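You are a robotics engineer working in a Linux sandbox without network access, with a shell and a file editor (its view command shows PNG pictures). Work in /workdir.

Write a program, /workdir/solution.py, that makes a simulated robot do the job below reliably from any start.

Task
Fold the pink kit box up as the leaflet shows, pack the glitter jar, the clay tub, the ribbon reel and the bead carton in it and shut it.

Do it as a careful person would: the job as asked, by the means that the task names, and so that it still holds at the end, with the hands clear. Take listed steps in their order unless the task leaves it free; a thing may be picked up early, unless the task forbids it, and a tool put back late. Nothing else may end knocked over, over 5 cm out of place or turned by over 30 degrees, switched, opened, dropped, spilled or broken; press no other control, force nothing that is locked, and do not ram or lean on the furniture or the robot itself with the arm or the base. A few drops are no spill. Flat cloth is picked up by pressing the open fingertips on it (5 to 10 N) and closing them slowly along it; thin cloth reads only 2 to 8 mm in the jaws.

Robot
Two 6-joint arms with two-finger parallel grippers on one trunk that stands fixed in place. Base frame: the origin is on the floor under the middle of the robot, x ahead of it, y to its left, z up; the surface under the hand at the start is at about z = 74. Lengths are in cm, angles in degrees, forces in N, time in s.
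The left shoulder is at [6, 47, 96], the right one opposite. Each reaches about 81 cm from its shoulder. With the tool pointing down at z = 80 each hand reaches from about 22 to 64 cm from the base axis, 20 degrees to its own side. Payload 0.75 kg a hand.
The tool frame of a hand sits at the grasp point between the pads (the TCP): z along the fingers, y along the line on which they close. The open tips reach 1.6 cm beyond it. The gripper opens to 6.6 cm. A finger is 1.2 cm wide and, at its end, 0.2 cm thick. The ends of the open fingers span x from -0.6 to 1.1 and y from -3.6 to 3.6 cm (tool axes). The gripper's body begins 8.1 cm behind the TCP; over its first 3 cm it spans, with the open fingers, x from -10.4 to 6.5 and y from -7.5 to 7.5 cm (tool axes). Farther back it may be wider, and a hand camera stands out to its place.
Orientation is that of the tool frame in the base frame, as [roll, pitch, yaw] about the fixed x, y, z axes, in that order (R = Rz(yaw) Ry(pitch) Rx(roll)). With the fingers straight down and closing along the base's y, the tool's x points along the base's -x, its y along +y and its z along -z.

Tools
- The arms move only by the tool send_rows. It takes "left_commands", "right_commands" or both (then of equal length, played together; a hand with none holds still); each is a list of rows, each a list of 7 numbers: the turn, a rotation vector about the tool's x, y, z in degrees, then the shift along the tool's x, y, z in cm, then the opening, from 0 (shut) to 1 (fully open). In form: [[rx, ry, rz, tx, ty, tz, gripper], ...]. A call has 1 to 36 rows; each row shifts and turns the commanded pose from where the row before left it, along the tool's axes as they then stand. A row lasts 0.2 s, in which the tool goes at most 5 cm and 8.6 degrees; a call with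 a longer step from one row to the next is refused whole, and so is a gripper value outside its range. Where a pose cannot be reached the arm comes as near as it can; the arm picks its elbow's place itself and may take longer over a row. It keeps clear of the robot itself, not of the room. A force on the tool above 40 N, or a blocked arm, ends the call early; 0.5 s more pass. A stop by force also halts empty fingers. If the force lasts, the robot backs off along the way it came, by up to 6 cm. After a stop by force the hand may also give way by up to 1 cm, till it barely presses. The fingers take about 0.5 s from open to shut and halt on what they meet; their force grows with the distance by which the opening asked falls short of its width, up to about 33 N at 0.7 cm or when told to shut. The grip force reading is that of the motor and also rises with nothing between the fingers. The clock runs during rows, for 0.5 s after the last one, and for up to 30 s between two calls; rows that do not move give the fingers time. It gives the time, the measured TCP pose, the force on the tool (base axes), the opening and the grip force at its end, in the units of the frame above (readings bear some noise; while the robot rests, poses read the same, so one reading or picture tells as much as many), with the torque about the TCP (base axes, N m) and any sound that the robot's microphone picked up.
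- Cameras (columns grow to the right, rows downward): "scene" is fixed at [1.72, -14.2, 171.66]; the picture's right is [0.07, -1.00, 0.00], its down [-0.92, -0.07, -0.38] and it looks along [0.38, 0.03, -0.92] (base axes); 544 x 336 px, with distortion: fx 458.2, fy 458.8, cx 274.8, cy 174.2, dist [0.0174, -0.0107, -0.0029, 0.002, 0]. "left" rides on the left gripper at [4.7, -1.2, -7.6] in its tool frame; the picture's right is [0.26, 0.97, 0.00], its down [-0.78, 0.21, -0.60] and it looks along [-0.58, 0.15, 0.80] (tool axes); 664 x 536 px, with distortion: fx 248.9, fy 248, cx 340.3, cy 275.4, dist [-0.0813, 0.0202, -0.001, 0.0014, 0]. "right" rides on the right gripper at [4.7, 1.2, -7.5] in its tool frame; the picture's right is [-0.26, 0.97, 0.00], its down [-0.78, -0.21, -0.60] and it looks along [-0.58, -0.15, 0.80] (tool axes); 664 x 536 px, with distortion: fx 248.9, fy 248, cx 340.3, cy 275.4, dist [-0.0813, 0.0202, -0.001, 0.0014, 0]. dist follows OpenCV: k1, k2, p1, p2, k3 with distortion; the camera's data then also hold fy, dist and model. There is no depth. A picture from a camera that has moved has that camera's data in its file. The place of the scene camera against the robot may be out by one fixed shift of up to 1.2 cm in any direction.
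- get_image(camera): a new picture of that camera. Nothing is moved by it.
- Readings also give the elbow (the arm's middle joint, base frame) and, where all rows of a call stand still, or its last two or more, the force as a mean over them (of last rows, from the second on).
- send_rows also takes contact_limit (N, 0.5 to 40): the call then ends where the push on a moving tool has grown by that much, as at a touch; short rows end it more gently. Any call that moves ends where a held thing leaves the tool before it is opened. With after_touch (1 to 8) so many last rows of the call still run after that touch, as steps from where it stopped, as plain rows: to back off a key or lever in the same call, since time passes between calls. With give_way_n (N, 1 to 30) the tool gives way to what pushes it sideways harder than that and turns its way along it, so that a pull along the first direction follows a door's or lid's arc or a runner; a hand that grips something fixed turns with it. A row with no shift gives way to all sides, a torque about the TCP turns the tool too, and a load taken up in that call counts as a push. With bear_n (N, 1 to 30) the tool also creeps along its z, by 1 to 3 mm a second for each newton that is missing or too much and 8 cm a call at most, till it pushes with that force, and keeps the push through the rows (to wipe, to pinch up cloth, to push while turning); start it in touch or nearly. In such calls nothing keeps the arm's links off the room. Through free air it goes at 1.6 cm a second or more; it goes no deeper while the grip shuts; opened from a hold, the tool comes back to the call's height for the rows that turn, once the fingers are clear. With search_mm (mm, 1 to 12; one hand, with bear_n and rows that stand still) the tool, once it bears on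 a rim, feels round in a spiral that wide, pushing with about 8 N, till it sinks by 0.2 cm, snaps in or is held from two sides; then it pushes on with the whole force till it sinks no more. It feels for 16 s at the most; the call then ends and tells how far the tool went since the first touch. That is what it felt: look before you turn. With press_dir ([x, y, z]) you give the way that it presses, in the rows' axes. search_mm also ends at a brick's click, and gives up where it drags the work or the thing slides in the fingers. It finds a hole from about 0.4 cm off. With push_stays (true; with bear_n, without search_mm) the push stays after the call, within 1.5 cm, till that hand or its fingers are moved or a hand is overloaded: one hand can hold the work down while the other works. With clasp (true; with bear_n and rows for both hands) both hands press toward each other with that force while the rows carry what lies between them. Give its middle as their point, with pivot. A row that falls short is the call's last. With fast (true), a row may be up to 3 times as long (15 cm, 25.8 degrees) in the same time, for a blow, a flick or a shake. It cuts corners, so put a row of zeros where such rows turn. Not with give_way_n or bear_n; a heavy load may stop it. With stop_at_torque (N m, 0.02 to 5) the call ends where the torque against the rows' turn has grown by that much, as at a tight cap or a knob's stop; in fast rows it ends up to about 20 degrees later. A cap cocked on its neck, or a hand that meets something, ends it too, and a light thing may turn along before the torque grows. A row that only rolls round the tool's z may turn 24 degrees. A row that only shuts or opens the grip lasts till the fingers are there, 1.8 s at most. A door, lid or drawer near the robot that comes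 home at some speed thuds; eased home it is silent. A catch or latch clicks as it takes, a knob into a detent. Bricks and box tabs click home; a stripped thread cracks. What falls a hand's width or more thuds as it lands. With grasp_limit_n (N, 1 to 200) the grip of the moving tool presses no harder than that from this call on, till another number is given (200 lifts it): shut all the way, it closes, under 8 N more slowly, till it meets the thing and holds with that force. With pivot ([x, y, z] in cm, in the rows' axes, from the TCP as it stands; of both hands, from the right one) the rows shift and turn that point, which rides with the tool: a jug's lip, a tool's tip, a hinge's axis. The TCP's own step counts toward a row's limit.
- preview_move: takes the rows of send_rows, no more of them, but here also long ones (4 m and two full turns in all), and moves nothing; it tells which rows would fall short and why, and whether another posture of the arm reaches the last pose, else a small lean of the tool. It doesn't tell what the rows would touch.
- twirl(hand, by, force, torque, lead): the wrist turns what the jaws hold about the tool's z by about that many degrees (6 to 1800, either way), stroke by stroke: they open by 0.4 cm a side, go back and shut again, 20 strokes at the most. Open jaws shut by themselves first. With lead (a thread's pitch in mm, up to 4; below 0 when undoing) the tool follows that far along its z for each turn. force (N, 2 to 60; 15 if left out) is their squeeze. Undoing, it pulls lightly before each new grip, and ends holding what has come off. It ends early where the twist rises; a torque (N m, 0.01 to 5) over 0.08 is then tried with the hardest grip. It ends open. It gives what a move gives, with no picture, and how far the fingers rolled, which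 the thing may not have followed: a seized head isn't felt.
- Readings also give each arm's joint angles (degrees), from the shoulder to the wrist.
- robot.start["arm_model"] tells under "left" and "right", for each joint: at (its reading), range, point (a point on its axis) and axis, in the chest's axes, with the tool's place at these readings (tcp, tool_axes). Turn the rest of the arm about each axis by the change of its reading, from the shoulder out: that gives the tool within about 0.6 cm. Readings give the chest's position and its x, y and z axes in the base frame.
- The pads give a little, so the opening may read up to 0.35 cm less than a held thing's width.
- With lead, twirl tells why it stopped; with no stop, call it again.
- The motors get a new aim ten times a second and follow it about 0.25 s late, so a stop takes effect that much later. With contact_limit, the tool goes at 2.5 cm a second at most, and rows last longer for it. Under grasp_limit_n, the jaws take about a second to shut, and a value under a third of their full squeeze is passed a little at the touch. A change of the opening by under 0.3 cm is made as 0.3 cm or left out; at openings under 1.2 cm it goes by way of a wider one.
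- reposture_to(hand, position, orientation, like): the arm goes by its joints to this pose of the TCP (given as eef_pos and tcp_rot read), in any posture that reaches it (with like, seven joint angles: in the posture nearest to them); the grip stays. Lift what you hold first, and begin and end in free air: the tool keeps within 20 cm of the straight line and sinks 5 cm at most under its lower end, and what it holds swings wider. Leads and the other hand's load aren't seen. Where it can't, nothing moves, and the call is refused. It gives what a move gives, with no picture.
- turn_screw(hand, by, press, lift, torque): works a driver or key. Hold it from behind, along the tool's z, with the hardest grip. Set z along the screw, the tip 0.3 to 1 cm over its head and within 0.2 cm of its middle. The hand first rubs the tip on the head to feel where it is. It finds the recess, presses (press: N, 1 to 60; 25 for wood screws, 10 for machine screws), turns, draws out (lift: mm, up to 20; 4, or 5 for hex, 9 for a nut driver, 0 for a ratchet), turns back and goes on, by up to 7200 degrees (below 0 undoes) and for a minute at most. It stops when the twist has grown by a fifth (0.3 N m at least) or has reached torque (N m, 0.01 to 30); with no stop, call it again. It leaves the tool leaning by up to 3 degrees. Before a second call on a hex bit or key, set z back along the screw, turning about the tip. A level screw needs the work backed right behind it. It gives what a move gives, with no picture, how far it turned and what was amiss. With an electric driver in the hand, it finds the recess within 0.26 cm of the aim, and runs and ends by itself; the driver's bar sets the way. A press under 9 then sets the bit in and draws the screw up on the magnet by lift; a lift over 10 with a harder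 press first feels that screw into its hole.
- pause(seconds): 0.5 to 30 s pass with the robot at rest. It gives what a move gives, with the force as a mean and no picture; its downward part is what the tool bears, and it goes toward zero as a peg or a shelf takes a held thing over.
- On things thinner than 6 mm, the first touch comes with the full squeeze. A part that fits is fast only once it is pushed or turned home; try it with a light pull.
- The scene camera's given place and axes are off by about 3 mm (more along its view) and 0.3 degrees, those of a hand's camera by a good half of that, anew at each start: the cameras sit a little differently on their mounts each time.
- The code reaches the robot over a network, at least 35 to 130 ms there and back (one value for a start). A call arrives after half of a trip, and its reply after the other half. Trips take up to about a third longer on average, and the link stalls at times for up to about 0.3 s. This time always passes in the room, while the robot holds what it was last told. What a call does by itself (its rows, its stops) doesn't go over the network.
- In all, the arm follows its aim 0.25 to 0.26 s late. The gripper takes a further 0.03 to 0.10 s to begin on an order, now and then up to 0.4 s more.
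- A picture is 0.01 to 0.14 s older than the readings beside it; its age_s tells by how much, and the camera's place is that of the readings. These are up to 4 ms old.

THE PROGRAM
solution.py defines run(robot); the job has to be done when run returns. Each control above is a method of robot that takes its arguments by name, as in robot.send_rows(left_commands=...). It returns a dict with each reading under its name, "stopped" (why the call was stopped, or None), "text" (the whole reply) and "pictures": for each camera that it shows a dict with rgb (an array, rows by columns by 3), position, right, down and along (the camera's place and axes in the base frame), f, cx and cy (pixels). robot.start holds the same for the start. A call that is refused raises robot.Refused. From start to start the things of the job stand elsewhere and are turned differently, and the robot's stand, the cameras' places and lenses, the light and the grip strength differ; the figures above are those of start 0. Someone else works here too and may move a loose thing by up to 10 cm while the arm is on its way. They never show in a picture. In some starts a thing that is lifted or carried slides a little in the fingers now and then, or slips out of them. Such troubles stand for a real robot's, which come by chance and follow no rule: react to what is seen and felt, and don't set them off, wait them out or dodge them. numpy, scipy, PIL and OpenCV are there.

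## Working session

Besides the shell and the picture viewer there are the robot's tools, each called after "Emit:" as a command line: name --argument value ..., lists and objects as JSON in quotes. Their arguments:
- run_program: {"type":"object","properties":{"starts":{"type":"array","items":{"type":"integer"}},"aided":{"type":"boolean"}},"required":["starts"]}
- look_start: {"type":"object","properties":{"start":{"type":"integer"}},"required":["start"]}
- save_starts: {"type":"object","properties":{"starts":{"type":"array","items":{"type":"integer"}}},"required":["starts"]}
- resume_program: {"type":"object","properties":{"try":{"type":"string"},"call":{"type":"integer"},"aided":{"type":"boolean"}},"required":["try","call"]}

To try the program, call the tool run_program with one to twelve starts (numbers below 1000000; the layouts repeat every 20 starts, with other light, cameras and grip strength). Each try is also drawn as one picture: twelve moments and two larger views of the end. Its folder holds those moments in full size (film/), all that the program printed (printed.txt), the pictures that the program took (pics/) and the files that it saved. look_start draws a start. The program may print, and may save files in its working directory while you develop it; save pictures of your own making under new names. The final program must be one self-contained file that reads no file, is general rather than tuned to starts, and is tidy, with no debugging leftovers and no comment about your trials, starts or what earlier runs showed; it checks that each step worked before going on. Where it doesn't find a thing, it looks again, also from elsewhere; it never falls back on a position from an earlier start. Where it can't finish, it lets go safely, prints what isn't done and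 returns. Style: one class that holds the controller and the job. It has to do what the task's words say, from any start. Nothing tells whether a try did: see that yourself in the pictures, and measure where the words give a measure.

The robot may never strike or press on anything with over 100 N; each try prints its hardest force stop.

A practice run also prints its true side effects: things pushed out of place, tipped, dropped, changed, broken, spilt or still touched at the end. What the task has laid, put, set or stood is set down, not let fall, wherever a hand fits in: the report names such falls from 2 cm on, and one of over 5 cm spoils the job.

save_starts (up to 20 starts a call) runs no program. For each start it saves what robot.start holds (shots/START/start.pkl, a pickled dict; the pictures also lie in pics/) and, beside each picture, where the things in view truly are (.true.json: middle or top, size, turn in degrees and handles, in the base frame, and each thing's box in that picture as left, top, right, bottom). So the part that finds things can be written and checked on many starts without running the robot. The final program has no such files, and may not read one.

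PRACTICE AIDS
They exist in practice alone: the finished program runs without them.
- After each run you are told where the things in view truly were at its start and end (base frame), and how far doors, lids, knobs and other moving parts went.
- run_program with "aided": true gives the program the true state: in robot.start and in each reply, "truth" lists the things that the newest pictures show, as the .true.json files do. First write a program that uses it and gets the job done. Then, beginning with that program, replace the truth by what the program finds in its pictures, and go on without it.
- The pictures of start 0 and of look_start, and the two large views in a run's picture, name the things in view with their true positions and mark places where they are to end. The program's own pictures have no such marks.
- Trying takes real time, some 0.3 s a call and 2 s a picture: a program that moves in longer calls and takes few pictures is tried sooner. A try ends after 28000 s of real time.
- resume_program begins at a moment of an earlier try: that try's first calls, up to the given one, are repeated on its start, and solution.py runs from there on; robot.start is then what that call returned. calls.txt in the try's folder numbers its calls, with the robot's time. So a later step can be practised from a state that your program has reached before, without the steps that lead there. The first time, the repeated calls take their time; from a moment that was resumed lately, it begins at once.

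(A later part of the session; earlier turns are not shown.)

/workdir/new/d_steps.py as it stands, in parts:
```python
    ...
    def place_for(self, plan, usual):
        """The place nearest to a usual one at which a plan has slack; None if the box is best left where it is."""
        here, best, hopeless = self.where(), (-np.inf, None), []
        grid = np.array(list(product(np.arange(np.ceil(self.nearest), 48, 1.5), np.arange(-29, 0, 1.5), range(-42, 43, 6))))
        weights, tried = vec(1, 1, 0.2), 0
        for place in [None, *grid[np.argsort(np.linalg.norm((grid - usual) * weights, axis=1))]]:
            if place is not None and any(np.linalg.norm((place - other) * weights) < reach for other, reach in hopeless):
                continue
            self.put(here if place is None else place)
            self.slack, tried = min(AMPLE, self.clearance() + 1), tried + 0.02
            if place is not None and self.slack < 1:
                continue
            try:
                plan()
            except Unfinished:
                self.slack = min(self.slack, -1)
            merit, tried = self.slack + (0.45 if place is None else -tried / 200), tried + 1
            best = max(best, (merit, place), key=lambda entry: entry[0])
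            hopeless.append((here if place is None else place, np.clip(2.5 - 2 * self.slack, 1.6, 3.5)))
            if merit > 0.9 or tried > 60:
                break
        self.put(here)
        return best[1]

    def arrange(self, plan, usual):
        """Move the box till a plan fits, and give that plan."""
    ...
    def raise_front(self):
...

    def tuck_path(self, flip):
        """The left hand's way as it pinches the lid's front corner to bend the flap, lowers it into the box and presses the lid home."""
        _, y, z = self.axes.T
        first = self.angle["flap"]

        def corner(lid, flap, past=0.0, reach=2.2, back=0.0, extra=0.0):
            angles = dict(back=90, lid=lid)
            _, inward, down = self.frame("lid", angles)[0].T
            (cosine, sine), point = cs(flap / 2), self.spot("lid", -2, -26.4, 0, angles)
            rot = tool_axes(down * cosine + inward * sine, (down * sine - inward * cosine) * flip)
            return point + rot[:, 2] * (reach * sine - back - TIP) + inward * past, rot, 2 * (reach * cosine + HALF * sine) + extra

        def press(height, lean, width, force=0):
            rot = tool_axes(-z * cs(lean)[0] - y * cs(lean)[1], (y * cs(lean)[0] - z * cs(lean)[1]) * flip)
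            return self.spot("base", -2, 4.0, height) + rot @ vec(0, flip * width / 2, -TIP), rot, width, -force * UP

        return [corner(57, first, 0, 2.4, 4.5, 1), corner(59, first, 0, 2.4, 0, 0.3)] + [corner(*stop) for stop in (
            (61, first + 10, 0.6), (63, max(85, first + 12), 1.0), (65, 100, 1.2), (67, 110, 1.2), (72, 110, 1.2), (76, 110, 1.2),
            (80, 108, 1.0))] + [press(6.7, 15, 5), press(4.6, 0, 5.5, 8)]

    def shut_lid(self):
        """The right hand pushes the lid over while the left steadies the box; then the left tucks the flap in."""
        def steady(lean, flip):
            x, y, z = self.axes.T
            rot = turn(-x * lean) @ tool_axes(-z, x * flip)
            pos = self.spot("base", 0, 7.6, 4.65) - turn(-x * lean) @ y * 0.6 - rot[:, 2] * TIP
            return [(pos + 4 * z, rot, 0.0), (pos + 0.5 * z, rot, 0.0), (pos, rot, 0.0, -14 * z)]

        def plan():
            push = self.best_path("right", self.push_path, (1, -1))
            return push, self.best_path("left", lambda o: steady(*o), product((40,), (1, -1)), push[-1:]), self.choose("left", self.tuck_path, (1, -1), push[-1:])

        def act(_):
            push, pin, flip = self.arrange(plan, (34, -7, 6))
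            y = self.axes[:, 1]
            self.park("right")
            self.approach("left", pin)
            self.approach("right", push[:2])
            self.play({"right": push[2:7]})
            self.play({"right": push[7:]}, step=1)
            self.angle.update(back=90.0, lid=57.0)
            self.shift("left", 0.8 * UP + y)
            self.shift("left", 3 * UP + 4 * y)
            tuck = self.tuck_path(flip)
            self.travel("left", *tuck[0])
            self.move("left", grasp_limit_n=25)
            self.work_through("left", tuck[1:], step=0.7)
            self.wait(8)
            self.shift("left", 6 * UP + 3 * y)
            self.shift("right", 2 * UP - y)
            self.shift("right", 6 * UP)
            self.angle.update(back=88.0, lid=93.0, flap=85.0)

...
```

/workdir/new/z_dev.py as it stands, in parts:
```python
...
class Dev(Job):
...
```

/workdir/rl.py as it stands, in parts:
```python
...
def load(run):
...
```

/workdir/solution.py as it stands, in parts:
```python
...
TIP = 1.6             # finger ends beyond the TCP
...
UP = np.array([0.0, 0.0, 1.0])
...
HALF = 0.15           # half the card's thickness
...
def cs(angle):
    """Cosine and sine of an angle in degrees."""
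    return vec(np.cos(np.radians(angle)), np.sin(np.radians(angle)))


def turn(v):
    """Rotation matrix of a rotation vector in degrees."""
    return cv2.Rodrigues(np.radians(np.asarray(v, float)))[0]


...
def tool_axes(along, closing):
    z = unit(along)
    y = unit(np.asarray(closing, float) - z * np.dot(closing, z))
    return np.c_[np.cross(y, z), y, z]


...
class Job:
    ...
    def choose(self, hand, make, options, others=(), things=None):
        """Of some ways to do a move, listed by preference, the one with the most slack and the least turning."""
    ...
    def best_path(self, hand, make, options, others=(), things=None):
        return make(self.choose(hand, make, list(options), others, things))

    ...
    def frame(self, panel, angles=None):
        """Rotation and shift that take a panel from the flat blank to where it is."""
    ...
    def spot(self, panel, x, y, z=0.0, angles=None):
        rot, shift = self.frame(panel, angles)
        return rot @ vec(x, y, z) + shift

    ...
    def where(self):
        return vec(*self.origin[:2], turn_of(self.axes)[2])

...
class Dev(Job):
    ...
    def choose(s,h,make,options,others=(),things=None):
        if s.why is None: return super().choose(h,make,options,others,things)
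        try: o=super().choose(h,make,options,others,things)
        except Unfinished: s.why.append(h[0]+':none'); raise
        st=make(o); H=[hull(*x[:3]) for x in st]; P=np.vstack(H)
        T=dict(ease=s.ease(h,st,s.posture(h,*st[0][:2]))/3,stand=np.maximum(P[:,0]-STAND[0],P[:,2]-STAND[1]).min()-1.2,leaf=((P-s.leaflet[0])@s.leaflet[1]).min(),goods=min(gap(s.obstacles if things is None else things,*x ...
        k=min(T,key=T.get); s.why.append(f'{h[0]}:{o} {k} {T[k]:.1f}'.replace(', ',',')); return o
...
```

```bash
cd /workdir; python3 - <<'E'
def rep(a,b,n=1):
    global s
    assert s.count(a)==n,(a,s.count(a)); s=s.replace(a,b)
p='new/d_steps.py'; s=open(p).read()
rep("here, best, hopeless = self.where(), (-np.inf, None), []","here, best, hopeless = self.where(), (-0.9, None), []")
a=s.index("    def tuck_path(self"); b=s.index("    def shut_lid(self")
s=s[:a]+'''    def tuck_path(self, tilt, along, flip):
        """The left hand's way as it pinches the lid's front corner to bend the flap, lowers it into the box and presses the lid home."""
        x, y, z = self.axes.T
        first = self.angle["flap"]

        def at(middle, way, width, force=0):
            rot = tool_axes(way * cs(tilt)[0] + x * cs(tilt)[1], np.cross(x, way) * flip)
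            return middle - way * 0.6 * cs(tilt)[1] - rot[:, 2] * TIP, rot, width, -force * UP

        def corner(lid, flap, past=0.0, reach=2.2, back=0.0, extra=0.0):
            angles = dict(back=90, lid=lid)
            _, inward, down = self.frame("lid", angles)[0].T
            (cosine, sine), point = cs(flap / 2), self.spot("lid", along, -26.4, 0, angles)
            way = down * cosine + inward * sine
            middle = point + way * (reach * sine - back) + inward * past
            return at(middle, turn(-x * 2.5 * back) @ way, 2 * (reach * cosine + HALF * sine) + extra)

        def press(height, lean, width, force=0):
            return at(self.spot("base", along, 4.0, height) + turn(-x * lean) @ y * width / 2, turn(-x * lean) @ -z, width, force)

        return [corner(57, first, 0, 2.4, 4.5, 1), corner(59, first, 0, 2.4, 0, 0.3)] + [corner(*stop) for stop in (
            (61, first + 10, 0.6), (63, max(85, first + 12), 1.0), (65, 100, 1.2), (67, 110, 1.2), (72, 110, 1.2), (76, 110, 1.2),
            (80, 108, 1.0))] + [press(6.7, 15, 5), press(4.6, 0, 5.5, 8)]

'''+s[b:]
rep('''            return push, self.best_path("left", lambda o: steady(*o), product((40,), (1, -1)), push[-1:]), self.choose("left", self.tuck_path, (1, -1), push[-1:])
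''','''            pin = self.best_path("left", steady, (1, -1), push[-1:])
            return push, pin, self.best_path("left", lambda o: self.tuck_path(*o), product((0, 12, 24), (-2, -4), (1, -1)), push[-1:])
''')
rep('''        def steady(lean, flip):
            x, y, z = self.axes.T
            rot = turn(-x * lean) @ tool_axes(-z, x * flip)
            pos = self.spot("base", 0, 7.6, 4.65) - turn(-x * lean) @ y * 0.6 - rot[:, 2] * TIP
''','''        def steady(flip):
            x, y, z = self.axes.T
            rot = turn(-x * 40) @ tool_axes(-z, x * flip)
            pos = self.spot("base", 0, 7.6, 4.65) - turn(-x * 40) @ y * 0.6 - rot[:, 2] * TIP
''')
rep("push, pin, flip = self.arrange(plan, (34, -7, 6))","push, pin, tuck = self.arrange(plan, (34, -7, 6))")
rep('''            tuck = self.tuck_path(flip)
''','')
open(p,'w').write(s)
E
git diff --stat 2>/dev/null | tail -1; cp solution.py /tmp/old_solution.py; ./mk; cat > t17.py <<'E'
import pickle,copy,numpy as np
np.set_printoptions(precision=2,suppress=True)
st=[v[0] for v in pickle.load(open('/tmp/dry/10/states.pkl','rb')).values()][-1]
out=[]
for f,a in (('/tmp/old_solution.py',(1,)),('/workdir/solution.py',(0,-2,1))):
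    G={}; exec(open(f).read().split('import pickle, os')[0],G); J=G['Job'].__new__(G['Job']); J.__dict__.update(copy.deepcopy(st)); out.append(J.tuck_path(*a))
for a,b in zip(*out): print(np.abs(a[0]-b[0]).max().round(2),np.abs(a[1]-b[1]).max().round(2),round(a[2]-b[2],2),end=' | ')
E
python3 t17.py; N=4 timeout 560 python3 dry.py 10
```

```text
0.3 0.2 0.0 | 0.0 0.0 0.0 | 0.0 0.0 0.0 | 0.0 0.0 0.0 | 0.0 0.0 0.0 | 0.0 0.0 0.0 | 0.0 0.0 0.0 | 0.0 0.0 0.0 | 0.0 0.0 0.0 | 0.0 0.0 0 | 0.0 0.0 0.0 |     self.travel("left", *tuck[0])
    ~~~~~~~~~~~^^^^^^^^^^^^^^^^^^
TypeError: Job.travel() takes 5 positional arguments but 6 were given

== 10 40s
```

```bash
cd /workdir; sed -i 's/self.travel("left", \*tuck\[0\])/self.travel("left", *tuck[0][:3])/' new/d_steps.py; ./mk; N=3 timeout 560 python3 dry.py 10; cat > e.py <<'E'
Dev.fine=('roll_front','start_roll')
TRIES['lock the front wall']=2
def exp(c): c.raise_front()
E
./mk e.py
```

```text
PLACE pack [ 34.  -12.5   6. ] clear 0.4 l:(40,0,1) goods 1.8 1s
PLACE shut_lid [ 34.  -12.5  -6. ] clear 0.3 r:1 all 3.4 l:1 goods 3.5 l:(12,-2,1) ease 1.1 0s
DONE
== 10 41s
```

Emit:
resume_program --try "046_start4" --call 343 --aided true

```text
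start 4: the program ran to its end; ended at 880 s after 67 calls; force stops 1, the hardest at 45 N; side effects: none; picture: runs/050_start4/film.png
truly, at the start (base frame, cm): pink kit box middle [35.5, -13.9, 74.1], turned -180.0 degrees; glitter jar middle [39.1, 19.3, 76.5], turned -94.0 degrees; pink kit box inside top [35.5, -14.1, 74.3], turned -180.0 degrees; clay tub middle [38.5, 11.3, 76.4], turned -94.0 degrees; ribbon reel middle [29.1, 20.0, 75.9], turned -94.0 degrees; bead carton middle [28.5, 12.1, 76.0], turned -94.0 degrees; kit goods board middle [33.8, 15.7, 74.4], turned -94.0 degrees; pink kit box right side middle [24.6, -14.0, 74.1], turned to 0.0 degrees (shut 90.0, open 0.0); pink kit box right front ear middle [24.5, -3.8, 74.1], turned to -0.0 degrees (shut 90.0, open 0.0); pink kit box front wall middle [35.4, -4.0, 74.1], turned to -0.0 degrees (shut 90.0, open 0.0); pink kit box inner wall middle [35.4, 1.2, 74.1], turned to 0.0 degrees (shut 90.0, open 0.0); pink kit box wall top middle [35.4, -1.4, 74.1], turned to -0.0 degrees (shut 90.0, open 0.0); pink kit box right back ear middle [24.6, -23.8, 74.1], turned to 0.0 degrees (shut 90.0, open 0.0); pink kit box back wall middle [35.5, -23.8, 74.1], turned to -0.0 degrees (shut 90.0, open 0.0); pink kit box left side middle [46.4, -13.8, 74.1], turned to 0.0 degrees (shut 90.0, open 0.0); pink kit box left front ear middle [46.3, -3.6, 74.1], turned to -0.0 degrees (shut 90.0, open 0.0)
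truly, at the end (base frame, cm): pink kit box middle [34.0, -8.2, 74.2], turned 173.0 degrees; glitter jar middle [39.1, 19.3, 76.5], turned -94.0 degrees; pink kit box inside top [34.0, -8.4, 74.3], turned 173.0 degrees; clay tub middle [38.5, 11.3, 76.4], turned -94.0 degrees; ribbon reel middle [29.1, 20.0, 75.9], turned -94.0 degrees; bead carton middle [28.5, 12.1, 76.0], turned -94.0 degrees; pink kit box left back ear middle [39.3, -16.5, 76.6], turned to 86.2 degrees (shut 90.0, open 0.0); pink kit box left side middle [42.8, -9.4, 76.4], turned to 86.2 degrees (shut 90.0, open 0.0); pink kit box right back ear middle [26.8, -14.8, 76.6], turned to 87.0 degrees (shut 90.0, open 0.0); pink kit box back wall middle [32.8, -18.1, 74.2], turned to 0.1 degrees (shut 90.0, open 0.0); kit goods board middle [33.8, 15.7, 74.4], turned -94.0 degrees; pink kit box right side middle [25.3, -7.1, 76.4], turned to 85.3 degrees (shut 90.0, open 0.0); pink kit box left front ear middle [40.9, -1.6, 76.6], turned to 86.6 degrees (shut 90.0, open 0.0); pink kit box inner wall middle [35.4, 2.2, 78.9], turned to 27.0 degrees (shut 90.0, open 0.0); pink kit box lid middle [31.5, -27.4, 74.2], turned to -0.1 degrees (shut 90.0, open 0.0); pink kit box right front ear middle [29.1, -0.2, 76.6], turned to 89.5 degrees (shut 90.0, open 0.0)
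truly, parts that move: pink kit box right side turns from 90 (shut) to 0 (open) degrees: 0 at the start, 0 to 90 on the way, 85.3 at the end; pink kit box right front ear turns from 90 (shut) to 0 (open) degrees: -0 at the start, -0 to 99.9 on the way, 89.5 at the end; pink kit box front wall turns from 90 (shut) to 0 (open) degrees: -0 at the start, -0 to 91.2 on the way, 28.3 at the end; pink kit box inner wall turns from 90 (shut) to 0 (open) degrees: 0 at the start, 0 to 63 on the way, 27 at the end; pink kit box wall top turns from 90 (shut) to 0 (open) degrees: -0 at the start, -0 to 115 on the way, 63.8 at the end; pink kit box right back ear turns from 90 (shut) to 0 (open) degrees: 0 at the start, 0 to 87.2 on the way, 87 at the end; pink kit box back wall turns from 90 (shut) to 0 (open) degrees: -0 at the start, -0.6 to 0.1 on the way, 0.1 at the end; pink kit box left side turns from 90 (shut) to 0 (open) degrees: 0 at the start, 0 to 92 on the way, 86.2 at the end
```

```bash
cd /workdir; ./lg 050; W=190 ./seg 050_start4 343 400 | grep -v 'roll_front r\|start_roll r' | head -50
```

```text
== 050_start4

FROM 046_start4 343 0.07 
  !'the left hand missed its hold') #375 FW=38/40? WT=45/43 IW=25/25; P[33.5 -8 -6 ] #386; 
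  !'a move ended early: stopped in row 4 (left hand): the force on the tool passed its limit at 45 N (the readings #410 FW=29/28? WT=54/64? IW=46/27; 
UNFINISHED could not lock the front wall: a move ended early: stopped in row 4 (left hand): the force on the tool passed its limit at 45 N (the readings are from after the stop); the commanded pose is
#349 approach l [32.8 -6.2 83.5] e [0.39 -0.1 0.56] [-0.5 -0.4 0. ] F [0 -1 3] w 4.9 0.1 | box=(30.1,-15.7,-16.0)
#350 start_roll l [32.6 -6.1 83. ] e [0.25 0.01 0.09] [-0.2 -0.4 0.1] F [0 -1 2] w 4.9 0.0 | 
#351 roll_front l [32.4 -6.2 79.7] e [0.13 0.25 -0.22] [0.5 0. 0.2] F [-2 6 2] w 4.9 0.1 | FW=46
!! a move ended early: stopped in row 4 (left hand): the held thing left the tool; the commanded pose is now the measured one
#352 roll_front l [32. -8.1 81.1] e [0. 0. 0.] [0. 0. 0.] F [1 -1 0] w 3.84 0.6 | FW=64 IW=27 WT=47 box=(30.2,-15.6,-16.0)
#353 roll_front l [33.1 -7.3 79.4] e [1.7 2. -1.4] [3.4 0.6 2.7] F [-4 11 2] w 4.14 1.2 | FW=39 IW=30 WT=57 box=(30.3,-15.7,-17.0)
#354 roll_front l [33.4 -7.7 79.4] e [2.04 1.67 -0.52] [2.2 -0.1 2.3] F [-2 5 3] w 4.17 0.9 | F+=86 box=(30.3,-16.1,-18.0)
#355 roll_front l [33.9 -7.4 78. ] e [2.51 2. -1.07] [2.8 -0.2 2.5] F [-3 10 4] w 3.89 0.3 | FW=18 WT=58 box=(30.2,-16.8,-19.0)
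#356 roll_front l [33.3 -8.1 77.8] e [1.9 1.12 -0.32] [1. -0.1 1.8] F [4 -4 2] w 3.5 0.5 | FW=16 box=(29.8,-17.9,-19.0)
#357 roll_front l [31.4 -9.1 76.8] e [-0. 0.21 -0.58] [0.3 0.4 0.3] F [2 -3 1] w 2.94 0.0 | FW=29 WT=54 box=(29.2,-19.0,-16.0)
#358 roll_front l [31.6 -9.4 76.8] e [0.17 -0.12 0.09] [-0.4 0.2 0.5] F [-2 5 12] w 2.58 7.1 | FW=32 box=(29.2,-19.2,-17.0)
#359 roll_front l [31.6 -9.3 77.7] e [0.01 -0.67 0.86] [-1.4 -0.4 0.8] F [1 -6 7] w 1.23 18.7 | FW=44 IW=22 WT=37 box=(29.2,-19.3,-18.0)
#360 roll_front l [31.5 -9.6 78.2] e [-0.19 -1.07 1.46] [-2.5 -0.6 0.9] F [-1 2 10] w 1.04 19.4 | FW=55 IW=20 WT=32 box=(29.2,-19.0,-17.0)
#361 press_tabs l [31.6 -8.9 77.3] e [-0.06 -0.42 0.57] [-0.8 -0.5 0.9] F [0 -7 11] w 1.93 20.0 | FW=37 IW=25 WT=49 box=(29.2,-18.9,-18.0)
#362 press_tabs l [31.5 -8.8 77.9] e [-0.11 -0.27 0.3 ] [-0.3 -0.2 0.7] F [0 -3 3] w 1.46 13.9 | FW=45 WT=45 box=(29.2,-18.6,-18.0)
#363 clamp l [31.8 -8.9 77.9] e [0.11 -0.36 0.33] [-0.9 -0.3 0.3] F [-1 1 1] w 1.43 12.3 | FW=46 WT=43 box=(29.3,-18.6,-19.0)
#364 clamp l [31.7 -8.7 78. ] e [0.08 -0.14 0.42] [-0.3 -0.2 0.7] F [0 1 2] w 1.37 10.1 | FW=48 IW=24 WT=41 box=(29.3,-18.3,-19.0)
TROUBLE Unfinished('the left hand missed its hold')
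#366 let_go l [32.2 -8.6 78. ] e [0.49 0.07 -0.02] [-0.3 -0.1 0.4] F [0 0 2] w 2.86 0.2 | FW=40 IW=25 WT=43
#367 let_go l [30.5 -7.9 82.6] e [0.4 0.22 -1.1 ] [1.3 0. 0.6] F [3 -10 -2] w 2.86 0.0 | box=(29.3,-18.4,-19.0)
#368 let_go l [30.4 -7.7 85.1] e [0.3 0.47 -1.55] [2.1 0.2 0.6] F [0 -1 -3] w 2.86 0.1 | 
#369 let_go r [28.1 -21.6 76.1] e [0.1 0.36 0.29] [0.6 -0.1 -0.6] F [0 -1 2] w 1.51 0.3 | box=(29.3,-18.7,-19.0)
#370 let_go r [27.6 -22.9 82. ] e [-0.07 0.66 0.45] [0.9 -0.3 -0.7] F [2 3 -4] w 1.51 0.2 | 
#371 let_go r [27.7 -23. 85. ] e [0.01 0.52 0.48] [0.9 -0.1 -0.5] F [0 1 -3] w 1.51 0.1 | 
#375 LOOK 472 0.80 [29.1 -18.8 -18.7] err [-0.2 -0.1 0.3] FW=38/40? WT=45/43 IW=25/25 t=798 cpu 22
PLACE start_roll [33.5 -8. -6. ] clear 1.8 l:(0,1) goods 1.7 r:(20,2,-30,270) goods 1.1 2s
#378 clamp r [37.5 -21.5 77.8] e [-0.08 0.21 -0.04] [0.2 0.1 -0.1] F [0 0 6] w 0.17 33.4 | FW=39 box=(29.0,-18.7,-18.0)
#380 slide_box r [42.4 -8.9 77.9] e [0.07 0.06 0.07] [-0.2 0. -0. ] F [-6 -5 0] w 0.17 32.6 | BW=-1 box=(33.6,-8.0,-6.0)
#381 leave_hold r [42.5 -8.7 78. ] e [0.19 0.2 0.14] [-0. -0.3 -0. ] F [4 3 0] w 2.97 0.0 | BW=0
#386 LOOK 516 0.83 [33.5 -8. -6.1] err [-0.1 -0. -0.1] t=842 cpu 0
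#388 approach r [32.8 -14.6 76.6] e [0.04 -0.02 -0.03] [0. -0.3 -0.2] F [0 1 2] w 0.0 26.4 | W-=0
#390 travel l [34.5 3. 85. ] e [-0.15 0.11 -0.31] [0.7 0.5 -0.2] F [-4 5 1] w 4.9 0.1 | box=(33.6,-7.9,-6.0)
#392 start_roll l [34.8 2.8 81.8] e [0.19 -0.07 0.01] [-0. -0.3 0.1] F [1 -1 3] w 4.9 0.2 | 
#393 roll_front l [34.6 2.7 79.9] e [0.03 -0.03 0.3 ] [0. -0.5 0.2] F [1 0 2] w 4.9 0.0 | 
#394 roll_front l [34.1 -0.7 81.9] e [-0.11 0.21 -0.12] [0.4 0.1 0.2] F [-4 6 1] w 3.64 0.2 | FW=54 IW=29 WT=51
#395 roll_front l [35.2 0.2 79.9] e [1.02 1.7 -0.77] [3. -0.4 0.7] F [-5 8 3] w 4.06 0.7 | FW=32 IW=37 WT=68
#396 roll_front l [35.5 -0.1 79.4] e [1.35 1.49 -0.43] [2.3 -1.2 0.8] F [0 1 5] w 4.06 1.4 | FW=30 IW=42 WT=81 box=(33.7,-7.9,-6.0)
#397 roll_front l [35.6 0.1 78.8] e [1.44 1.73 -0.18] [2.7 -1.1 0.9] F [-4 6 10] w 4.17 4.1 | S-=87 F-=90 FW=21 IW=40 WT=91 S+=91 F+=89
#398 roll_front l [35.8 0.3 78.5] e [1.64 1.76 0.44] [2.2 -0.8 1.2] F [-3 11 19] w 3.7 8.0 | S-=85 FW=17 IW=24 WT=107 S+=92 F+=88
#399 roll_front l [35.9 0.2 78.4] e [1.75 1.66 1.15] [1.6 -0.6 1. ] F [-8 22 26] w 3.67 10.8 | FW=16 IW=15 WT=115 box=(33.8,-8.0,-6.0)
!! a move ended early: stopped in row 4 (left hand): the force on the tool passed its limit at 45 N (the readings are from after the stop); the commanded pose is now the measured one
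#400 roll_front l [36.3 0.4 78.6] e [0. 0. 0.] [0. 0. 0.] F [-1 3 7] w 2.55 3.0 | FW=18 IW=20 WT=110 box=(34.0,-8.3,-7.0)
TROUBLE Unfinished('a move ended early: stopped in row 4 (left hand): the force on the tool passed its limit at 45 N (the readings are from after the stop); the commanded pose is now the mea
```

```bash
cd /workdir && ls && wc -l new/*.py && cat new/a_head.py
```

```text
__pycache__
brief.py
dry.py
dry2.py
e.py
e1.py
e2.py
e_keep.py
ex.py
ex_old.py
ex_v1.py
geo.py
kin.py
lf
lg
lib0.py
mk
mont.py
new
off.py
pics
rl.py
runs
seg
sh
shots
solution.py
src
start0
t1.py
t10.py
t11.py
t12.py
t13.py
t14.py
t15.py
t16.py
t17.py
t2.py
t3.py
t4.py
t5.py
t6.py
t7.py
t8.py
t9.py
tr.py
v
vt.py
  213 new/a_head.py
  290 new/b_core.py
  418 new/c_see.py
  718 new/d_steps.py
   31 new/e_run.py
  110 new/z_dev.py
 1780 total
"""Fold the pink kit box, pack the four goods in it and shut it."""
from contextlib import suppress
from functools import partial
from itertools import product

import cv2
import numpy as np
from scipy.ndimage import map_coordinates
from scipy.optimize import least_squares

HANDS = ("left", "right")
JOINTS = [0, 1, 3, 4, 5, 6]
TABLE = 74.0
BOARD = TABLE + 0.9
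TIP = 1.6             # finger ends beyond the TCP
SPAN = 6.6            # full opening
WRIST = 20.0          # wrist behind the TCP
ARM = 61.0            # the wrist gets no farther from the shoulder
AMPLE = 1.5           # slack beyond which one way is as good as another
STIFFNESS = np.array([0.9, 5.2, 4.4, 0.25, 0.85, 0.2])   # N m per degree
STAND = (18.0, 83.4)  # front and top of the plate that the arms stand on
UP = np.array([0.0, 0.0, 1.0])

# The gripper as blocks (middle, half size) in tool axes, about the middle between the finger ends.
BODY = np.array([[(0, 0, -10.4), (3.3, 7.5, 0.7)], [(5.5, 0, -9.4), (1.0, 3.3, 1.1)],
                 [(-7.5, 0, -13.2), (4.0, 3.0, 1.8)], [(0, 0, -16.5), (3.5, 3.8, 5.5)]])
FINGER = np.array([[(0, 0.45, -1), (1.0, 0.35, 1)], [(0, 0.95, -3), (1.8, 0.7, 1)],
                   [(0, 1.5, -5), (2.5, 1.1, 1)], [(0, 1.6, -7.9), (2.7, 1.1, 1.9)]])
GRID = np.array(list(product((-1, 0, 1), (-1, -0.5, 0, 0.5, 1), (-1, 1))))

# The blank, flat, about the middle of its base: x across it, y toward the front wall, z = 0 inside the card.
HALF = 0.15           # half the card's thickness
CREASES = {           # panel: parent, a point of its crease, the way it points when flat, its length
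    "side+": ("base", (8.65, 0), (1, 0), 4.51), "side-": ("base", (-8.65, 0), (-1, 0), 4.51),
    "front ear+": ("side+", (10.96, 7.35), (0, 1), 5.96), "front ear-": ("side-", (-10.96, 7.35), (0, 1), 5.96),
    "back ear+": ("side+", (10.96, -7.35), (0, -1), 5.18), "back ear-": ("side-", (-10.96, -7.35), (0, -1), 5.18),
    "front": ("base", (0, 7.65), (0, 1), 4.51), "top": ("front", (0, 12.16), (0, 1), 0.69),
    "inner": ("top", (0, 12.85), (0, 1), 4.4), "back": ("base", (0, -7.65), (0, -1), 4.49),
    "lid": ("back", (0, -12.14), (0, -1), 14.26), "flap": ("lid", (0, -26.4), (0, -1), 3.72),
    "wing+": ("lid", (8.2, -20.5), (1, 0), 3.7), "wing-": ("lid", (-8.2, -20.5), (-1, 0), 3.7)}
OUTLINES = {          # clockwise, for x > 0
    "base": [(8.65, 7.65), (8.65, -7.65)],
    "side": [(8.65, 7.35), (13.16, 7.35), (13.16, -7.35), (8.65, -7.35)],
    "front ear": [(8.95, 7.35), (8.95, 13.31), (11.97, 13.31), (12.97, 11.29), (12.97, 7.35)],
    "back ear": [(12.97, -7.35), (12.97, -10.52), (11.96, -12.53), (8.95, -12.53), (8.95, -7.35)],
    "front": [(8.8, 12.16), (8.8, 7.65)],
    "top": [(8.38, 12.85), (8.38, 12.16)],
    "inner": [(3.15, 17.25), (3.15, 17.56), (6.45, 17.56), (6.45, 17.25), (8.1, 17.25), (8.38, 12.85)],
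    "back": [(8.65, -7.65), (8.65, -12.14)],
    "lid": [(8.2, -12.14), (8.2, -26.4)],
    "wing": [(8.2, -12.72), (9.57, -13.29), (10.66, -14.54), (11.9, -16.78), (11.9, -24.34), (8.2, -25.8)],
    "flap": [(7.72, -26.4), (6.58, -30.12)]}
PANELS = ["base", *CREASES]
LOCKED = {"side+": 89.5, "side-": 89.5, "front ear+": 90.0, "front ear-": 90.0, "front": 89.5, "top": 88.0, "inner": 92.5}
CELL, CORNER = 0.05, np.array([-14.0, -31.0])   # raster of the flat blank
HOLDS = list(product((0, -4), (0, 10, 20, 30), (1, -1)))   # ways to hold the front wall: place along it, lean, flip

GOODS = {             # length, width, height, hue in degrees, least saturation, grip in N
    "ribbon reel": (4.7, 4.7, 2.1, 277, 0.25, 8), "glitter jar": (3.4, 3.4, 3.3, 42, 0.53, 8),
    "bead carton": (5.0, 3.6, 2.2, 217, 0.22, 6), "clay tub": (4.4, 4.4, 3.1, 120, 0.25, 8)}
SLOTS = {"ribbon reel": (-3.4, -3.6), "glitter jar": (3.0, -2.8), "bead carton": (-3.4, 2.0), "clay tub": (3.4, 2.2)}


def vec(*values):
    return np.array(values, float)


def unit(v):
    v = np.asarray(v, float)
    return v / np.linalg.norm(v, axis=-1, keepdims=True)


def cs(angle):
    """Cosine and sine of an angle in degrees."""
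    return vec(np.cos(np.radians(angle)), np.sin(np.radians(angle)))


def turn(v):
    """Rotation matrix of a rotation vector in degrees."""
    return cv2.Rodrigues(np.radians(np.asarray(v, float)))[0]


def turn_of(matrix):
    """Rotation vector, in degrees, of a rotation matrix."""
    skew = vec(matrix[2, 1] - matrix[1, 2], matrix[0, 2] - matrix[2, 0], matrix[1, 0] - matrix[0, 1]) / 2
    sine, cosine = np.linalg.norm(skew), (np.trace(matrix) - 1) / 2
    if sine < 1e-4:
        return np.degrees(skew if cosine > 0 else cv2.Rodrigues(matrix)[0].ravel())
    return np.degrees(np.arctan2(sine, cosine)) * skew / sine


def from_rpy(angles):
    return turn([0, 0, angles[2]]) @ turn([0, angles[1], 0]) @ turn([angles[0], 0, 0])


def nearest_rotation(matrix):
    u, _, v = np.linalg.svd(matrix)
    return u @ v


def tool_axes(along, closing):
    z = unit(along)
    y = unit(np.asarray(closing, float) - z * np.dot(closing, z))
    return np.c_[np.cross(y, z), y, z]


DOWN = tool_axes([0, 0, -1], [0, 1, 0])
GAZE = unit([-0.17, 0, 1])   # the middle of what a hand's camera sees past its fingers


def blocks(opening):
    finger = FINGER + [[(0, opening / 2, 0), (0, 0, 0)]]
    return np.r_[BODY, finger, finger * [[(1, -1, 1), (1, 1, 1)]]]


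def hull(pos, rot, opening):
    """Points on the surface of a gripper."""
    parts = blocks(opening)
    return (parts[:, :1] + parts[:, 1:] * GRID + (0, 0, TIP)).reshape(-1, 3) @ rot.T + pos


def gap(points, pos, rot, opening):
    """Distance, up to 5 cm, from a gripper to the nearest of some points."""
    parts = blocks(opening)
    local = (points - pos) @ rot - (0, 0, TIP)
    local = local[(abs(local - (-2.5, 0, -11)) < (14, 12.5, 16)).all(1)]
    out = abs(local[:, None] - parts[:, 0]) - parts[:, 1]
    return (np.linalg.norm(np.maximum(out, 0), axis=2) + np.minimum(out.max(2), 0)).min(initial=5.0)


def outline(panel):
    """The corners of a panel of the flat blank, clockwise."""
    right = np.array(OUTLINES[panel.rstrip("+-")], float)
    left = right[::-1] * (-1, 1)
    return {"+": right, "-": left}.get(panel[-1], np.r_[right, left])


def blank_raster():
    """Which panel, counted from 1, covers each cell of the flat blank."""
    raster = np.zeros((1000, 560), np.uint8)
    for number, panel in enumerate(PANELS, 1):
        cv2.fillPoly(raster, [np.round((outline(panel) - CORNER) / CELL).astype(np.int32)], number)
    return raster


RASTER = blank_raster()


def panel_at(points):
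    cell = np.clip((points[..., :2] - CORNER) / CELL + 0.5, 0, (559, 999)).astype(int)
    return RASTER[cell[..., 1], cell[..., 0]]


def rim(panel):
    """Points along a panel's edges, the edges' directions, and which of them are cut rather than creased."""
    corners, points, ways = np.c_[outline(panel), np.zeros(len(outline(panel)))], [], []
    for a, b in zip(corners, np.roll(corners, -1, 0)):
        length = np.linalg.norm(b - a)
        for s in np.linspace(0.3, length - 0.3, int(length / 0.3)) if length > 1.2 else []:
            points.append(a + (b - a) * s / length)
            ways.append((b - a) / length)
    points, ways = np.array(points), np.array(ways)
    return points, ways, panel_at(points + 0.1 * np.cross(UP, ways)) == 0


RIMS = {panel: rim(panel) for panel in PANELS}
MESH = np.array(list(product(np.arange(-12.6, 13, 1.2), np.arange(-29.6, 17.5, 1.2), [0])))
FACES = {panel: MESH[panel_at(MESH) == number] for number, panel in enumerate(PANELS, 1)}


def project(view, points):
    """Pixels (column, row) of some points; far outside the picture for points that it cannot show."""
    local = (points - view["pos"]) @ view["rot"]
    depth = np.maximum(local[..., 2], 1e-3)
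    x, y = local[..., 0] / depth, local[..., 1] / depth
    r2 = x * x + y * y
    k1, k2, p1, p2, k3 = view["dist"]
    radial = 1 + r2 * (k1 + r2 * (k2 + r2 * k3))
    pixels = np.stack([x * radial + 2 * p1 * x * y + p2 * (r2 + 2 * x * x),
                       y * radial + 2 * p2 * x * y + p1 * (r2 + 2 * y * y)], -1) * view["focal"] + view["middle"]
    return np.where((r2 < 4)[..., None], pixels, -99.0)


def rays(view, pixels):
    """Directions, in the base frame, of some pixels."""
    lens = vec([view["focal"][0], 0, view["middle"][0]], [0, view["focal"][1], view["middle"][1]], [0, 0, 1])
    flat = cv2.undistortPoints(np.asarray(pixels, float).reshape(-1, 1, 2), lens, view["dist"]).reshape(-1, 2)
    return np.c_[flat, np.ones(len(flat))] @ view["rot"].T


def on_level(view, pixels, height):
    """Where the rays of some pixels meet a level plane."""
    ways = rays(view, pixels)
    return view["pos"] + ways * ((height - view["pos"][2]) / np.minimum(ways[:, 2:], -1e-3))


def sample(image, pixels, outside=np.nan):
    return map_coordinates(image, [pixels[..., 1], pixels[..., 0]], order=1, cval=outside)


def tinge(light):
    """How much redder than green a pixel of that brightness has to be to count as card."""
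    return 5 + 0.15 * np.minimum(light, 130)


class Unfinished(Exception):
    """A step of the job could not be done."""


class Slipped(Unfinished):
    """What the fingers held has left them."""
```

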